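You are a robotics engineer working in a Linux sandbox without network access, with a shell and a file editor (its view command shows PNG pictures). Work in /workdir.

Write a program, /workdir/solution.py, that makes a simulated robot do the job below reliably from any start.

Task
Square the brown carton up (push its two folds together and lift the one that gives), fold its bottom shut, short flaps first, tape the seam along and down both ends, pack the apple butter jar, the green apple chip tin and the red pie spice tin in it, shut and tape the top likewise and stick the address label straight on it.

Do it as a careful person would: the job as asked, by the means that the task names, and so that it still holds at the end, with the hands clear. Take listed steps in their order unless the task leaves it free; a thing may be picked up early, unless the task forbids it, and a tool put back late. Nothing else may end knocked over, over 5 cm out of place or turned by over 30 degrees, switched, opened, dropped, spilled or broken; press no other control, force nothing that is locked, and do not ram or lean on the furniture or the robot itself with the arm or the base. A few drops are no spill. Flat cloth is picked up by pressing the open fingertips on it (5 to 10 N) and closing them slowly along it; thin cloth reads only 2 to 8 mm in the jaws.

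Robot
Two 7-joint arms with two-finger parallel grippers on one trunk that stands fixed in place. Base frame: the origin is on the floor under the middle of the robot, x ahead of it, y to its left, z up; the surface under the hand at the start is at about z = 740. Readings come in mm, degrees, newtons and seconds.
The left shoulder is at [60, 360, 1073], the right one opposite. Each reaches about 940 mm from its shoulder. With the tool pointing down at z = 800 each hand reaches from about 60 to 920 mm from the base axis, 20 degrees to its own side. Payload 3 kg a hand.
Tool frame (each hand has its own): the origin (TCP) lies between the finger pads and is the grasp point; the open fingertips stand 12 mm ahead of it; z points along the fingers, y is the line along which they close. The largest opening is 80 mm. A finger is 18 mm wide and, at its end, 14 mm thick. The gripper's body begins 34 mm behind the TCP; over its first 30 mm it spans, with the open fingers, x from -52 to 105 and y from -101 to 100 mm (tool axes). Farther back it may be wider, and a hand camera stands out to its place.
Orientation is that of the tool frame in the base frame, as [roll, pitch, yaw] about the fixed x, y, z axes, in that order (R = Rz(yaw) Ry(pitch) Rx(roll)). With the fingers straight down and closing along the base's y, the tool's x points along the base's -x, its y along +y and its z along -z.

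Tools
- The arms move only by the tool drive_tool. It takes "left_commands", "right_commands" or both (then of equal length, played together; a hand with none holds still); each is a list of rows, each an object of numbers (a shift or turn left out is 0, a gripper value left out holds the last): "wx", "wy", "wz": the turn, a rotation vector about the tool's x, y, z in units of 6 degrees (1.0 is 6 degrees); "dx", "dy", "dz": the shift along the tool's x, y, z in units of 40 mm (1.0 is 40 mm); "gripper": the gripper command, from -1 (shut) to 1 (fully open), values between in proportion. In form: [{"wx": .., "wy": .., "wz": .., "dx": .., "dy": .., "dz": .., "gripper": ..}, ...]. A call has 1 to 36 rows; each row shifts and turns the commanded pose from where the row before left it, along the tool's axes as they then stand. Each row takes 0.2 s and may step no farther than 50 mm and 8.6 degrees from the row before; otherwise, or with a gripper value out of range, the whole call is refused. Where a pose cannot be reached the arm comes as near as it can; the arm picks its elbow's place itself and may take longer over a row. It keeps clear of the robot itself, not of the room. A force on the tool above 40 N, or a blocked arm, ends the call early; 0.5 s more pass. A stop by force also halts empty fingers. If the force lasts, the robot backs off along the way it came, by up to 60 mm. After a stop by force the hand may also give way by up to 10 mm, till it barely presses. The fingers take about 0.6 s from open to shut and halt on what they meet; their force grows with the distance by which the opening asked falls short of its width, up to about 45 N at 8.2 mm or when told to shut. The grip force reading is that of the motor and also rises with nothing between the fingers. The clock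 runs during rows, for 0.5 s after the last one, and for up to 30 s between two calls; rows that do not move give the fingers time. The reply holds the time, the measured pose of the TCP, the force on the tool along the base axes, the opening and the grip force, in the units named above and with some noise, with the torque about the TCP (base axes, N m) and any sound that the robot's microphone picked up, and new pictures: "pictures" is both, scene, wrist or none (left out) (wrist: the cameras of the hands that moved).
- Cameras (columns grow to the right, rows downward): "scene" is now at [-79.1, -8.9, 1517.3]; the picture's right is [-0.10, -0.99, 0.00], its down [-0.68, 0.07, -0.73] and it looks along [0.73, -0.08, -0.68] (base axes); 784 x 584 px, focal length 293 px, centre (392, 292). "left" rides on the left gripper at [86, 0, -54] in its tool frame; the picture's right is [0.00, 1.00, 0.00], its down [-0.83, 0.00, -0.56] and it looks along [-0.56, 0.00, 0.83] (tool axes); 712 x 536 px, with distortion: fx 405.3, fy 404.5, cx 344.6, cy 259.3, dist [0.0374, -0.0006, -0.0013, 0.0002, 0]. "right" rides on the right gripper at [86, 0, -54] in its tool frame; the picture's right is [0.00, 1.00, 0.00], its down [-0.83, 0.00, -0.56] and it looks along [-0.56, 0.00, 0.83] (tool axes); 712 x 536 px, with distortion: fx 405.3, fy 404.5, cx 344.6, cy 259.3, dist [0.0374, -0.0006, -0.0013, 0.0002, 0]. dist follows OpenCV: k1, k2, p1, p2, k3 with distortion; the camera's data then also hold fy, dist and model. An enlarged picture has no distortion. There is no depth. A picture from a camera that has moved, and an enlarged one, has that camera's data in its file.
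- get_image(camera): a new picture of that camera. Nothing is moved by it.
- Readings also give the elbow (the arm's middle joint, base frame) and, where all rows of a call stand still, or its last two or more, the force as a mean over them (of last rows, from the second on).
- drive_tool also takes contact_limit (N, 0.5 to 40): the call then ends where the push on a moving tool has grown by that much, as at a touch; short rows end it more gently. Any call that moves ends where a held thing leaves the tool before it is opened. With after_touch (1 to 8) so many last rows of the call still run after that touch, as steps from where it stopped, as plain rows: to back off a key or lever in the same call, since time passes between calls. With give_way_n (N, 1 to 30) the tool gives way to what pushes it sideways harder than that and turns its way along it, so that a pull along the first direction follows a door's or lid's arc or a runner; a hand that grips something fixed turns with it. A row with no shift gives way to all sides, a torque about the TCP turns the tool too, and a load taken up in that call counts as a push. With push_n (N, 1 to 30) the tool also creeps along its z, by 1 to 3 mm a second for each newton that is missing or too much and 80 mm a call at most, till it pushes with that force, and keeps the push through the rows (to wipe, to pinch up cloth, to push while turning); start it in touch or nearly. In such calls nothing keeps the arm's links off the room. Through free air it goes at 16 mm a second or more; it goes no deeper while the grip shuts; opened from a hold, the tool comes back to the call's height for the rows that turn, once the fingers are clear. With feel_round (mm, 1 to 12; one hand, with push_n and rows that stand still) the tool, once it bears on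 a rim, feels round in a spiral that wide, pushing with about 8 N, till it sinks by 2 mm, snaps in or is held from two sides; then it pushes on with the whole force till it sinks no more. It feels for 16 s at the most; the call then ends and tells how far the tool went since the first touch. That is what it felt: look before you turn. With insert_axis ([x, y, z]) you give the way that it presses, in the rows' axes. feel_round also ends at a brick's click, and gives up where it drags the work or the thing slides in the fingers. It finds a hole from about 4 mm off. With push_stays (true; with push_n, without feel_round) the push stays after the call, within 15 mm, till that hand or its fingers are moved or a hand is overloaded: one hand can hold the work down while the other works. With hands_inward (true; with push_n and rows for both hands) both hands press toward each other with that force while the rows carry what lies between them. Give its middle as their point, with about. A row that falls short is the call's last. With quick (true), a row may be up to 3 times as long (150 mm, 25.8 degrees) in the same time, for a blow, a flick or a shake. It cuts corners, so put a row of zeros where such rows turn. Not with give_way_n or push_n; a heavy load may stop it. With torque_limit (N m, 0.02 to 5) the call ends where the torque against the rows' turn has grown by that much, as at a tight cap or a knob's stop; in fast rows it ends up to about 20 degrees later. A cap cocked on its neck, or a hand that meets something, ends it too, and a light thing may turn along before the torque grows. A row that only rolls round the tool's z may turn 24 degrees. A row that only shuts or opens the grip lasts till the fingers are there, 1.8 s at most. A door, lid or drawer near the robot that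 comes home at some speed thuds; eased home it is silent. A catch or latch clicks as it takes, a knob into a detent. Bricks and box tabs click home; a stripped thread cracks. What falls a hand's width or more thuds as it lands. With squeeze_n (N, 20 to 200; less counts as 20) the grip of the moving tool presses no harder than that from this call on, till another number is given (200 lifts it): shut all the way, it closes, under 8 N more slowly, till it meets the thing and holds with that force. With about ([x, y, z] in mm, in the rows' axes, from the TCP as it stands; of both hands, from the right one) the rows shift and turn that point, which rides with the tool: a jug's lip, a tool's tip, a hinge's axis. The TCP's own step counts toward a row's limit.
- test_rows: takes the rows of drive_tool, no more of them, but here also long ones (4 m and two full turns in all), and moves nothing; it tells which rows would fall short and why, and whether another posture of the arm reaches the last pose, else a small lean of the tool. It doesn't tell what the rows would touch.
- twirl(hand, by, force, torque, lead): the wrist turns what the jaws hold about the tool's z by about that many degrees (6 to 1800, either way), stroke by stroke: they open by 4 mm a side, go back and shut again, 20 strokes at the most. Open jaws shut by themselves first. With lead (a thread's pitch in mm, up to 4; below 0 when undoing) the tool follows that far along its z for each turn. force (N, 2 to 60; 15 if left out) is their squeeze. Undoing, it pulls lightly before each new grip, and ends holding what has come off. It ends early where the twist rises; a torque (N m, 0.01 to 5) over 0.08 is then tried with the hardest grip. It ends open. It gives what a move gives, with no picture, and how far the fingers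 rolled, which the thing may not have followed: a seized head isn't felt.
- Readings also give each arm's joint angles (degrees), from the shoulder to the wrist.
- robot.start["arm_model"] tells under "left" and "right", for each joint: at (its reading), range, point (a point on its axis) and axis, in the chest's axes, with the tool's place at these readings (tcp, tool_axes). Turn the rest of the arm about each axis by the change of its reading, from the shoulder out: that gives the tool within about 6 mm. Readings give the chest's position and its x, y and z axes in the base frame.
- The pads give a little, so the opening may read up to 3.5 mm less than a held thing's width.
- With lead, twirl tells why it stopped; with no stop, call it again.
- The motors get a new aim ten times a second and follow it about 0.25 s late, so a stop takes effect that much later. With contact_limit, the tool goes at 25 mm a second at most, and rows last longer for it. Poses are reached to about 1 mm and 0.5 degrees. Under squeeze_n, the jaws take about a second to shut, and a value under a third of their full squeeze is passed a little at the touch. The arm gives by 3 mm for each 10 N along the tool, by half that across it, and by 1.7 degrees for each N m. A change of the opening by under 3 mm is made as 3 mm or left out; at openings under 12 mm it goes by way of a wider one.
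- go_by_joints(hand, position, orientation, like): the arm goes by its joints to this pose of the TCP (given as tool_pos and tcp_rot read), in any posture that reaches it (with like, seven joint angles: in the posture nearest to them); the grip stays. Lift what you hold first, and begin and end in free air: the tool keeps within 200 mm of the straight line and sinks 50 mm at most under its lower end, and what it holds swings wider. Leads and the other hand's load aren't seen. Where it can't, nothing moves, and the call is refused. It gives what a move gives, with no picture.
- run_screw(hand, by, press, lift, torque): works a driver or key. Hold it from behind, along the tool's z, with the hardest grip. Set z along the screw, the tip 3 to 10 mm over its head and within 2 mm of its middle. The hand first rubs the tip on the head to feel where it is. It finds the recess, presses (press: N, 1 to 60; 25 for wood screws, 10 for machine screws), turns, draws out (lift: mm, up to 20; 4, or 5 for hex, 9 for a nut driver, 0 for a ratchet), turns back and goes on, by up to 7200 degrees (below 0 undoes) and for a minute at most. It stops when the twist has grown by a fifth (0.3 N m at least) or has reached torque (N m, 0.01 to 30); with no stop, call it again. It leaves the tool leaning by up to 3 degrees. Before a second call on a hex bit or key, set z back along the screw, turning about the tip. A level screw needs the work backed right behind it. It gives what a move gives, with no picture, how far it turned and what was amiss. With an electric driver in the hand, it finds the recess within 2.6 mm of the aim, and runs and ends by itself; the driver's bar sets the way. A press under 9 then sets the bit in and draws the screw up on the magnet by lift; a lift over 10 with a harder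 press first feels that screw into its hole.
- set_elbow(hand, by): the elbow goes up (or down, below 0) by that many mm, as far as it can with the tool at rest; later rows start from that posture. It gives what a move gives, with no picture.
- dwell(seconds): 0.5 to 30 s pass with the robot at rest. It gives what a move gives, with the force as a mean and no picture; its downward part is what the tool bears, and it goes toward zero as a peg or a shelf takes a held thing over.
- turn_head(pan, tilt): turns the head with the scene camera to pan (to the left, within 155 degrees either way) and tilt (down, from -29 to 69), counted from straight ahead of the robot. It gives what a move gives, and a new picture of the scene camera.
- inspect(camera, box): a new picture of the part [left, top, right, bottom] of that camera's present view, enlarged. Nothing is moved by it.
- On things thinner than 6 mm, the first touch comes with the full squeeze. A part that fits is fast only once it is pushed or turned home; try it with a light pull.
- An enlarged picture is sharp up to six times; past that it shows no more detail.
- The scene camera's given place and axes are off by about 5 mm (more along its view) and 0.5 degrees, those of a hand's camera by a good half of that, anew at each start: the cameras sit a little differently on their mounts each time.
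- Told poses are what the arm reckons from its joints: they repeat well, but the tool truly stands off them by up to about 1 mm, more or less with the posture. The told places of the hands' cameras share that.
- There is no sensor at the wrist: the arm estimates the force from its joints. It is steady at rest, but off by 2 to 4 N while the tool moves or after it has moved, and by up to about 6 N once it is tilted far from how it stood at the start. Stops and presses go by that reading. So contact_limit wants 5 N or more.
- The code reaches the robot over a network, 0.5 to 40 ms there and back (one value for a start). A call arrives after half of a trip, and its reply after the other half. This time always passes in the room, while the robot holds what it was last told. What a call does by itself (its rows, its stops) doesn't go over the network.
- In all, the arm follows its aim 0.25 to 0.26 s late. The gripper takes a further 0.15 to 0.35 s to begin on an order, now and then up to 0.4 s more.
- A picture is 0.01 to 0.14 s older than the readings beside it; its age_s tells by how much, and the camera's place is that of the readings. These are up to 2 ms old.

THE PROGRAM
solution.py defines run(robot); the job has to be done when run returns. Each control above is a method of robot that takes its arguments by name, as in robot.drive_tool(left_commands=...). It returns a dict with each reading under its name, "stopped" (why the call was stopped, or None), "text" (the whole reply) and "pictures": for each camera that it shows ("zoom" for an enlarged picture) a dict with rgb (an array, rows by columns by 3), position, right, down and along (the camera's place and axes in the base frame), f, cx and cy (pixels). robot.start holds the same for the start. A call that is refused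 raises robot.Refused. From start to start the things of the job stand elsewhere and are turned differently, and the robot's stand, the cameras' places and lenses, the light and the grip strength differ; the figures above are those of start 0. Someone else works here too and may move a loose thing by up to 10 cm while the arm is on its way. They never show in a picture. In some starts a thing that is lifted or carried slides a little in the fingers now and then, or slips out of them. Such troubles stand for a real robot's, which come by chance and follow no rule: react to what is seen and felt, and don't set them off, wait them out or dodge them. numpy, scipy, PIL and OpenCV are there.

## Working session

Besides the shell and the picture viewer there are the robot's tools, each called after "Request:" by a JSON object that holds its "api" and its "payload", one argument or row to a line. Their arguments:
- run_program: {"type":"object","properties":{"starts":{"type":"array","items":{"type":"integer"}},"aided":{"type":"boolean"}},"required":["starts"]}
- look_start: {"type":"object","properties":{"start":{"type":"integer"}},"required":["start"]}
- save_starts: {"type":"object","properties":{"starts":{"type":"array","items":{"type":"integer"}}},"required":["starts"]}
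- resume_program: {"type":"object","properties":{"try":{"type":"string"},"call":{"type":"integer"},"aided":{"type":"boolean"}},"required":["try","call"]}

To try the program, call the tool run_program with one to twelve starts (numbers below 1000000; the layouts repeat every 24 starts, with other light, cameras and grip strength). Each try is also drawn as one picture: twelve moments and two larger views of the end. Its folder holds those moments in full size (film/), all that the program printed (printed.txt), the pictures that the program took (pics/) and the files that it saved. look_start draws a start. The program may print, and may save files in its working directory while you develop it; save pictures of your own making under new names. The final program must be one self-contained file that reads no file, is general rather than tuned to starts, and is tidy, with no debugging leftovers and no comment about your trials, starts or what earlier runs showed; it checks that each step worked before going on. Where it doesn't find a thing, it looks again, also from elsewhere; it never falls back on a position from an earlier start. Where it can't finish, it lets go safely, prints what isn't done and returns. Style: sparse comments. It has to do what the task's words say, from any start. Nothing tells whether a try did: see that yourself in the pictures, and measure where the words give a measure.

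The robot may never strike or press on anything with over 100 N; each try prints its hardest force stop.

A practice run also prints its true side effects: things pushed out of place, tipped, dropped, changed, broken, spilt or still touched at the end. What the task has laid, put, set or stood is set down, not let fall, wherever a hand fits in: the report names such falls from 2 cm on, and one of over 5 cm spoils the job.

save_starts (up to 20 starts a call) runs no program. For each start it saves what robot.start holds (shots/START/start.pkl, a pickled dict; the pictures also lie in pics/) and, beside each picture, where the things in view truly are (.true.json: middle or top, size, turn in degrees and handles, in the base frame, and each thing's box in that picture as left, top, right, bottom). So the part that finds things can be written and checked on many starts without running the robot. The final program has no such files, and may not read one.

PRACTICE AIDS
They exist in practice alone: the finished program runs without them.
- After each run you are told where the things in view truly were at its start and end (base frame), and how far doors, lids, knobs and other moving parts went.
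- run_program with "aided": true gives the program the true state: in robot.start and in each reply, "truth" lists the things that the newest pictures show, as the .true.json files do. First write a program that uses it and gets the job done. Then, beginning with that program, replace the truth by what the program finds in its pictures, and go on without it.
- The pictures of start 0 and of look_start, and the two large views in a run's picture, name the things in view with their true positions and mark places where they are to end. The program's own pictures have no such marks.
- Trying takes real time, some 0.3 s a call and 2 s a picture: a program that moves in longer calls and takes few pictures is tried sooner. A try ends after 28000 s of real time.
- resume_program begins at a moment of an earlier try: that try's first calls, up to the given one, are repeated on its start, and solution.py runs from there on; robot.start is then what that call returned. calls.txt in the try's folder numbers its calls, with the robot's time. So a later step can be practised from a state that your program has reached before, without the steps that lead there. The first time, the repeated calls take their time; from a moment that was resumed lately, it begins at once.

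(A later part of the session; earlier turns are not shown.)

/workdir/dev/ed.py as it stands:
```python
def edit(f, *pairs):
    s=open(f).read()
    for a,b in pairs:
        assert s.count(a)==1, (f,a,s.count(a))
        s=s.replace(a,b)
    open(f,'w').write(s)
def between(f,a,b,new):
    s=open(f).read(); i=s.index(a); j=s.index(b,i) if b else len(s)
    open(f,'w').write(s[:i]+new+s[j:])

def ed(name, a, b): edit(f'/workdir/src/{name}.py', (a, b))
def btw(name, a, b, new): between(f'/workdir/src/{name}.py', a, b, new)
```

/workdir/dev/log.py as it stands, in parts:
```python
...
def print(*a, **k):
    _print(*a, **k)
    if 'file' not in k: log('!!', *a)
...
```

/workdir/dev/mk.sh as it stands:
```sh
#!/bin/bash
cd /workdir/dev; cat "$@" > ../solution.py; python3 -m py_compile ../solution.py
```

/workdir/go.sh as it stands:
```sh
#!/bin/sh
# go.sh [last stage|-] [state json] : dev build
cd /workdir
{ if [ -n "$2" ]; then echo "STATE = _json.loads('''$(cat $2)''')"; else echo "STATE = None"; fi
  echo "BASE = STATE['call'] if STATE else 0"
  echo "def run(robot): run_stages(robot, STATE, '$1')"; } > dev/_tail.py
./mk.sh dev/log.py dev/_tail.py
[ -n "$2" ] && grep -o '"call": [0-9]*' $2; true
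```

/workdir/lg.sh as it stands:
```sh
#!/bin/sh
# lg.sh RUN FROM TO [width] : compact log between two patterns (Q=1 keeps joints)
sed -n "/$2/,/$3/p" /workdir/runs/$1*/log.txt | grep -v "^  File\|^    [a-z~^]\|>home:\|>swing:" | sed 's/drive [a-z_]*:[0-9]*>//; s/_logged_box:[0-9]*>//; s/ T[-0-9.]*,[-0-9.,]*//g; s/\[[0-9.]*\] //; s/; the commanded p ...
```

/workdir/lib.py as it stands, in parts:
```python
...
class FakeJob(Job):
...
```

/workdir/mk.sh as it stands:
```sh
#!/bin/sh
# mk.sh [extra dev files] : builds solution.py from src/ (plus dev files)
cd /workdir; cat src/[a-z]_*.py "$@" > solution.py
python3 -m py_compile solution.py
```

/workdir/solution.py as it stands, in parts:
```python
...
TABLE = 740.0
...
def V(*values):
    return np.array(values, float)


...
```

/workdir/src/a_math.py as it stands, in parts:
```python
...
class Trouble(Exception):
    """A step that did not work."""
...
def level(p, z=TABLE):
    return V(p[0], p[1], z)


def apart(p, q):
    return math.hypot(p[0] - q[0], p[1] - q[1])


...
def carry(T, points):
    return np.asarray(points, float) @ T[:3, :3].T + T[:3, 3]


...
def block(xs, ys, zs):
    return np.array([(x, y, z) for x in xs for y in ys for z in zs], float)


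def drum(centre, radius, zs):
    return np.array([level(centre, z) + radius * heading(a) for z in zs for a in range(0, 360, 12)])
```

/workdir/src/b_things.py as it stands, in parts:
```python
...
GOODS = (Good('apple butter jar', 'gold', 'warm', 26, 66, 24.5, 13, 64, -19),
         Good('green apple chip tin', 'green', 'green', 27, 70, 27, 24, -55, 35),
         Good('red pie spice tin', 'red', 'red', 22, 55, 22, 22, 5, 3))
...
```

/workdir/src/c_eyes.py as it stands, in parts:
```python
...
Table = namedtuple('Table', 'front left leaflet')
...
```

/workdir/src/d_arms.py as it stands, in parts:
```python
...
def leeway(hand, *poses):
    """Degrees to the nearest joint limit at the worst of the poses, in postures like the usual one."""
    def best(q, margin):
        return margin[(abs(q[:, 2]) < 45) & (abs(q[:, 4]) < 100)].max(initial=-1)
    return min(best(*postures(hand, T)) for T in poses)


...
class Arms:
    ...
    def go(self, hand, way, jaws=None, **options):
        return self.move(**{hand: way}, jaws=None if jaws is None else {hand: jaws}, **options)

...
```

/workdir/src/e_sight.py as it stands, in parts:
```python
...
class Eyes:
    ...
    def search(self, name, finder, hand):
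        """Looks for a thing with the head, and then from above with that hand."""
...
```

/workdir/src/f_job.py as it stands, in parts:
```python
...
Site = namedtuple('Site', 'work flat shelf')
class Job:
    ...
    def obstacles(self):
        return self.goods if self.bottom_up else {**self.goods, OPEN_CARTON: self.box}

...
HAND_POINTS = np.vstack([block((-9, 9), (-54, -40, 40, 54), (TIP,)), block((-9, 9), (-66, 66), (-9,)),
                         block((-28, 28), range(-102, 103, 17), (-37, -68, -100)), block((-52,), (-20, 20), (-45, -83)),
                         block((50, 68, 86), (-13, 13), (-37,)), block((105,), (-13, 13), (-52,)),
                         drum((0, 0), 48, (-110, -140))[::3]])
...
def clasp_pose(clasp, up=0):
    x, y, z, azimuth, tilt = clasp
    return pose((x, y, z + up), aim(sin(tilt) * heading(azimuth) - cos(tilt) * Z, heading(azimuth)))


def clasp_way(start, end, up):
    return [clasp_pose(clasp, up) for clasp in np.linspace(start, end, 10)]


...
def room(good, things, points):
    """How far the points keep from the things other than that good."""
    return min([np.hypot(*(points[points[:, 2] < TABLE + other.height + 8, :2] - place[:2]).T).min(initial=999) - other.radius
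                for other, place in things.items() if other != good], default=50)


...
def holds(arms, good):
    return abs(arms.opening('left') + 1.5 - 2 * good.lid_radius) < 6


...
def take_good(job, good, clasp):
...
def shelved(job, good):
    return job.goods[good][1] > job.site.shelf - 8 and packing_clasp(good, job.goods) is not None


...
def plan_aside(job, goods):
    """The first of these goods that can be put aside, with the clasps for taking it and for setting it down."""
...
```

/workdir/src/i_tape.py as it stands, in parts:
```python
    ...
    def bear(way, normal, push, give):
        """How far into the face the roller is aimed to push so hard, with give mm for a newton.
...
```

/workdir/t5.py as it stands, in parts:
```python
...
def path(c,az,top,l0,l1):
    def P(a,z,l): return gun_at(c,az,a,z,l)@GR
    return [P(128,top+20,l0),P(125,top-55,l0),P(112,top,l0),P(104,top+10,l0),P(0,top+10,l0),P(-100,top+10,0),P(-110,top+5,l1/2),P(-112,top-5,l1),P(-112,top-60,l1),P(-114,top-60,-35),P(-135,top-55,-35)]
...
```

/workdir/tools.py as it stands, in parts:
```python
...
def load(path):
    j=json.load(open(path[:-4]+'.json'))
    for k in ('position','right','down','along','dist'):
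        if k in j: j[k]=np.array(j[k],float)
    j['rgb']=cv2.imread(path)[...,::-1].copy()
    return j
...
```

View /workdir/v/a.png

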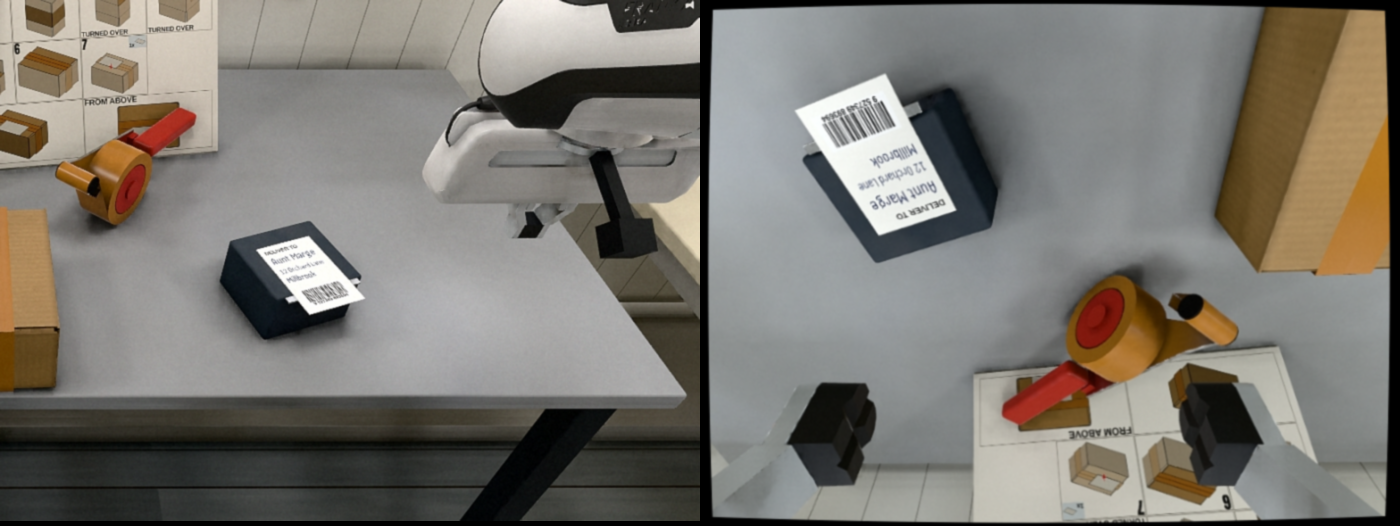

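```bash
cd /workdir && for r in 061_start8 075_start32 056_start8; do echo "== $r"; Q=1 ./lg.sh $r "== look" "Trying" 200 | grep -v "get_i\|inspe\|look_for" | tail -12; done; grep -c "Trying" runs/075_*/log.txt | tr '\n' ' '
```

```text
== 061_start8
== look done, call 18, t=24 box [670.5 -35.3 -95.2]
22 take_good:878 |l p919.5,114.2,858.6 F0.4,-0.1,1.7 o80.0 g0 q12,71,6,53,-13,15,9 
23 take_good:879 |l p919.9,114.5,834.5 F0.9,-0.8,2.7 o80.0 g0 q13,75,5,49,-13,14,8 
25 take_good:884 |l p922.9,114.8,791.0 F-1.5,1.1,1.8 o80.0 g0 q13,87,6,33,-12,18,6 
26 take_good:886 |l p922.8,114.7,791.1 F-1.3,0.3,0.8 o54.0 g40 q13,87,6,33,-12,18,6 
27 put_one_aside:927 |l p872.0,161.4,883.9 F1.1,-0.1,1.0 o36.0 g0 q1,55,14,81,-19,4,3 STOP stopped in row 7 (left hand): the held thing left the tool
!! Trying again: stopped in row 7 (left hand): the held thing left the tool
== 075_start32
== look done, call 18, t=22 box [671.  -34.8 -94.9]
      plan_aside [[921.  117.5 794.  165.  -42. ]
 [606.  411.4 794.  135.  -42. ]]
22 approach:944 |l p920.8,115.4,860.5 F1.6,1.2,-1.1 o79.9 g0 q13,71,4,53,-11,14,8 
23 approach:945 |l p920.2,115.5,837.3 F1.5,0.7,-0.1 o79.9 g0 q13,74,4,50,-11,14,7 
25 take_good:955 |l p923.4,113.5,795.2 F1.2,2.5,-1.5 o79.9 g0 q14,86,5,34,-10,18,6 
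26 take_good:957 |l p923.5,113.6,795.3 F1.3,2.6,-1.5 o54.0 g23 q14,86,5,34,-10,18,6 
27 move_good:968 |l p894.5,140.3,886.3 F3.7,1.7,-1.1 o0.0 g0 q8,59,8,71,-12,8,3 STOP stopped in row 8 (left hand): the held thing left the tool
!! Trying again: stopped in row 8 (left hand): the held thing left the tool
== 056_start8
26 take_good:871 |l p924.1,116.2,791.3 F-1.1,-1.1,2.7 o80.0 g0 q18,88,-5,32,6,19,-1 
27 take_good:873 |l p922.9,116.1,790.4 F-0.2,-0.4,0.8 o54.0 g40 q18,87,-5,34,6,18,-1 
28 put_one_aside:914 |l p605.5,411.2,813.5 F-1.3,1.7,1.1 o54.0 g40 q70,60,-56,134,46,7,46 
29 put_one_aside:917 |l p605.6,410.7,792.3 F-0.5,0.9,-0.5 o54.0 g40 q67,62,-53,132,47,5,46 
30 put_one_aside:918 |l p605.6,410.7,792.3 F-0.4,1.0,0.2 o80.0 g0 q67,62,-53,132,47,5,46 
31 put_one_aside:919 |l p605.8,411.1,902.0 F-1.2,2.4,-0.5 o80.0 g0 q80,56,-71,138,41,15,44 
37 take_good:865 |l p719.7,311.8,843.6 F-0.3,-0.2,0.1 o80.0 g0 q12,37,-8,101,7,43,-30 
38 take_good:866 |l p719.6,311.7,819.8 F-1.0,-0.6,1.0 o80.0 g0 q12,39,-8,101,7,41,-30 
40 take_good:871 |l p720.6,313.1,775.6 F-0.6,-0.1,0.0 o80.0 g0 q11,45,-7,99,8,37,-31 
41 take_good:873 |l p720.6,313.1,775.7 F-0.5,0.0,0.0 o44.0 g40 q11,45,-7,99,8,37,-31 
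42 put_one_aside:914 |l p707.6,394.2,868.2 F0.0,-0.6,1.4 o0.0 g0 q17,34,-22,104,17,45,19 STOP stopped in row 13 (left hand): the held thing left the tool
!! Trying again: stopped in row 13 (left hand): the held thing left the tool
runs/075_start25/log.txt:3 runs/075_start26/log.txt:6 runs/075_start27/log.txt:1 runs/075_start28/log.txt:0 runs/075_start30/log.txt:4 runs/075_start32/log.txt:5 runs/075_start33/log.txt:0 runs/075_start34/log.txt:0 runs/075_start36/log.txt:0 runs/075_start44/log.txt:3 runs/075_start46/log.txt:2 runs/075_start47/log.txt:3 
```

```bash
cd /workdir && python3 - <<'E'
import sys; sys.path.insert(0,'dev')
from ed import *
btw('f_job', 'def move_good(', '    if not holds(arms, good):\n        raise Trouble(f\'the {good.name} slipped', '''def carrying_way(job, good, start, end):
    """Low over the table, where a fall does little harm: round the other things if it can be, else over them."""
    def detour(p):
        return apart(start, p) + apart(p, end)

    held = drum((0, 0), good.radius + 10, (TABLE + 10,))
    middle = np.add(start, end) / 2
    spots = block(np.arange(job.eyes.table.front + 50, max(start.x, end.x), 30), np.linspace(start.y, end.y, 7), (0,))
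    for spot in [middle, *sorted(spots, key=detour)]:
        via = V(*spot[:2], *middle[2:])
        way = clasp_way(start, via, 26) + clasp_way(via, end, 26)[1:]
        swept = np.vstack([[*carry(T, HAND_POINTS), *held + level(T[:3, 3], 0)] for T in way[2:-2]])
        if room(good, job.obstacles(), swept) > 7 and leeway('left', *way[::3]) > 5:
            return way
    return clasp_way(start, end, 92)


def move_good(job, good, start, end):
    arms, way = job.arms, carrying_way(job, good, start, end)
    take_good(job, good, start)
    arms.go('left', way + [clasp_pose(end, 20)], step=20, turn=6)
''')
E
cat > t12.py <<'E'
from lib import *
import types
seen=set()
for f in sorted(glob.glob('runs/0[67]*/state_look.json'),reverse=True):
    n=int(re.search(r'start(\d+)',f)[1])%24
    if n in seen: continue
    seen.add(n); d=json.load(open(f))
    job=FakeJob(d['box'],True); t=d['table']
    job.eyes=types.SimpleNamespace(table=Table(t[0],t[1],None))
    job.goods={g:V(*d['goods'][g.name]) for g in GOODS}; job.site=Site(V(*d['site'][0]),V(*d['site'][1]),d['site'][2])
    out=[]; t0=time.time()
    for _ in range(6):
        w=[g for g in GOODS if not shelved(job,g)]
        if not w: break
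        g,s,e=plan_aside(job,sorted(w,key=lambda g:-g.tilt)); way=carrying_way(job,g,s,e)
        out.append(f"{g.colour}({s.x:.0f},{s.y:.0f})"+(f"via{way[9][:2,3].round()}" if len(way)>10 and apart(way[9][:2,3],np.add(s,e)/2)>1 else '')+('HIGH' if len(way)==10 else '')+f"({e.x:.0f},{e.y:.0f})")
        job.goods[g]=V(e.x,e.y)
    print(n,' '.join(out),'%.1fs'%(time.time()-t0))
E
python3 t12.py | sort -n
```

```text
0 green(732,157)via[648. 229.](558,375) red(807,45)via[648. 210.](658,375) gold(725,270)(758,375) 0.4s
1 green(688,276)(606,375) red(718,100)HIGH(706,375) gold(653,194)(806,375) 0.4s
2 green(638,327)(554,442) red(730,235)via[614. 542.](554,542) gold(588,220)(654,442) 0.4s
3 green(788,411)(558,459) red(798,317)via[618. 559.](558,559) gold(656,326)(658,459) 0.4s
4 green(725,316)(606,392) red(744,178)via[696. 492.](606,492) gold(665,165)(706,392) 0.3s
5 green(790,390)(558,459) red(828,174)via[678. 559.](558,559) gold(685,301)(658,459) 0.4s
6 green(806,350)via[776. 449.](506,449) red(725,382)via[566. 549.](506,549) gold(590,295)(606,449) 0.4s
7 green(852,395)(558,538) red(554,311)HIGH(558,638) gold(721,320)(658,538) 0.4s
8 green(921,117)via[846. 362.](606,411) red(720,313)(706,411) gold(714,202)(806,411) 0.4s
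9 green(480,322)(480,380) red(359,150)via[550. 303.](580,380) gold(309,-39)(680,380) 0.4s
10 green(683,279)(558,442) red(548,254)HIGH(558,542) gold(693,417)(658,442) 0.3s
11 green(754,305)(506,453) red(666,246)(606,433) gold(792,209)via[656. 479.](566,533) 0.4s
12 green(830,49)via[720. 212.](510,375) red(669,157)(610,375) gold(512,133)(710,375) 0.4s
13 green(593,302)(558,409) red(769,302)(658,409) gold(680,214)(758,409) 0.4s
14 green(558,289)via[536. 362.](506,508) red(728,286)via[656. 488.](566,588) gold(591,452)(606,488) 0.4s
15 green(835,120)(558,375) red(701,114)(658,375) gold(574,114)(758,375) 0.4s
16 green(938,204)HIGH(606,451) red(681,298)HIGH(606,551) gold(845,227)(706,451) 0.5s
17 green(757,235)HIGH(558,383) red(727,314)via[618. 483.](558,483) gold(649,185)(658,383) 0.5s
18 green(717,234)via[656. 360.](526,385) red(751,316)via[566. 485.](506,485) gold(633,248)(626,385) 0.4s
19 green(735,291)(558,387) red(798,183)via[618. 487.](558,487) gold(646,189)(658,387) 0.4s
20 green(804,370)(606,442) red(903,62)via[726. 542.](606,542) gold(611,209)(706,442) 0.4s
21 green(636,361)(610,454) red(824,272)(710,454) gold(641,224)HIGH(770,534) 0.4s
22 green(835,223)HIGH(558,511) red(602,392)(658,511) gold(789,323)(758,511) 0.4s
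23 green(765,342)(558,401) red(555,188)via[648. 365.](658,401) gold(865,302)(758,401) 0.4s
```

```bash
cd /workdir
cp -r src bak/src_076; ./go.sh -
```

```text
(no output)
```

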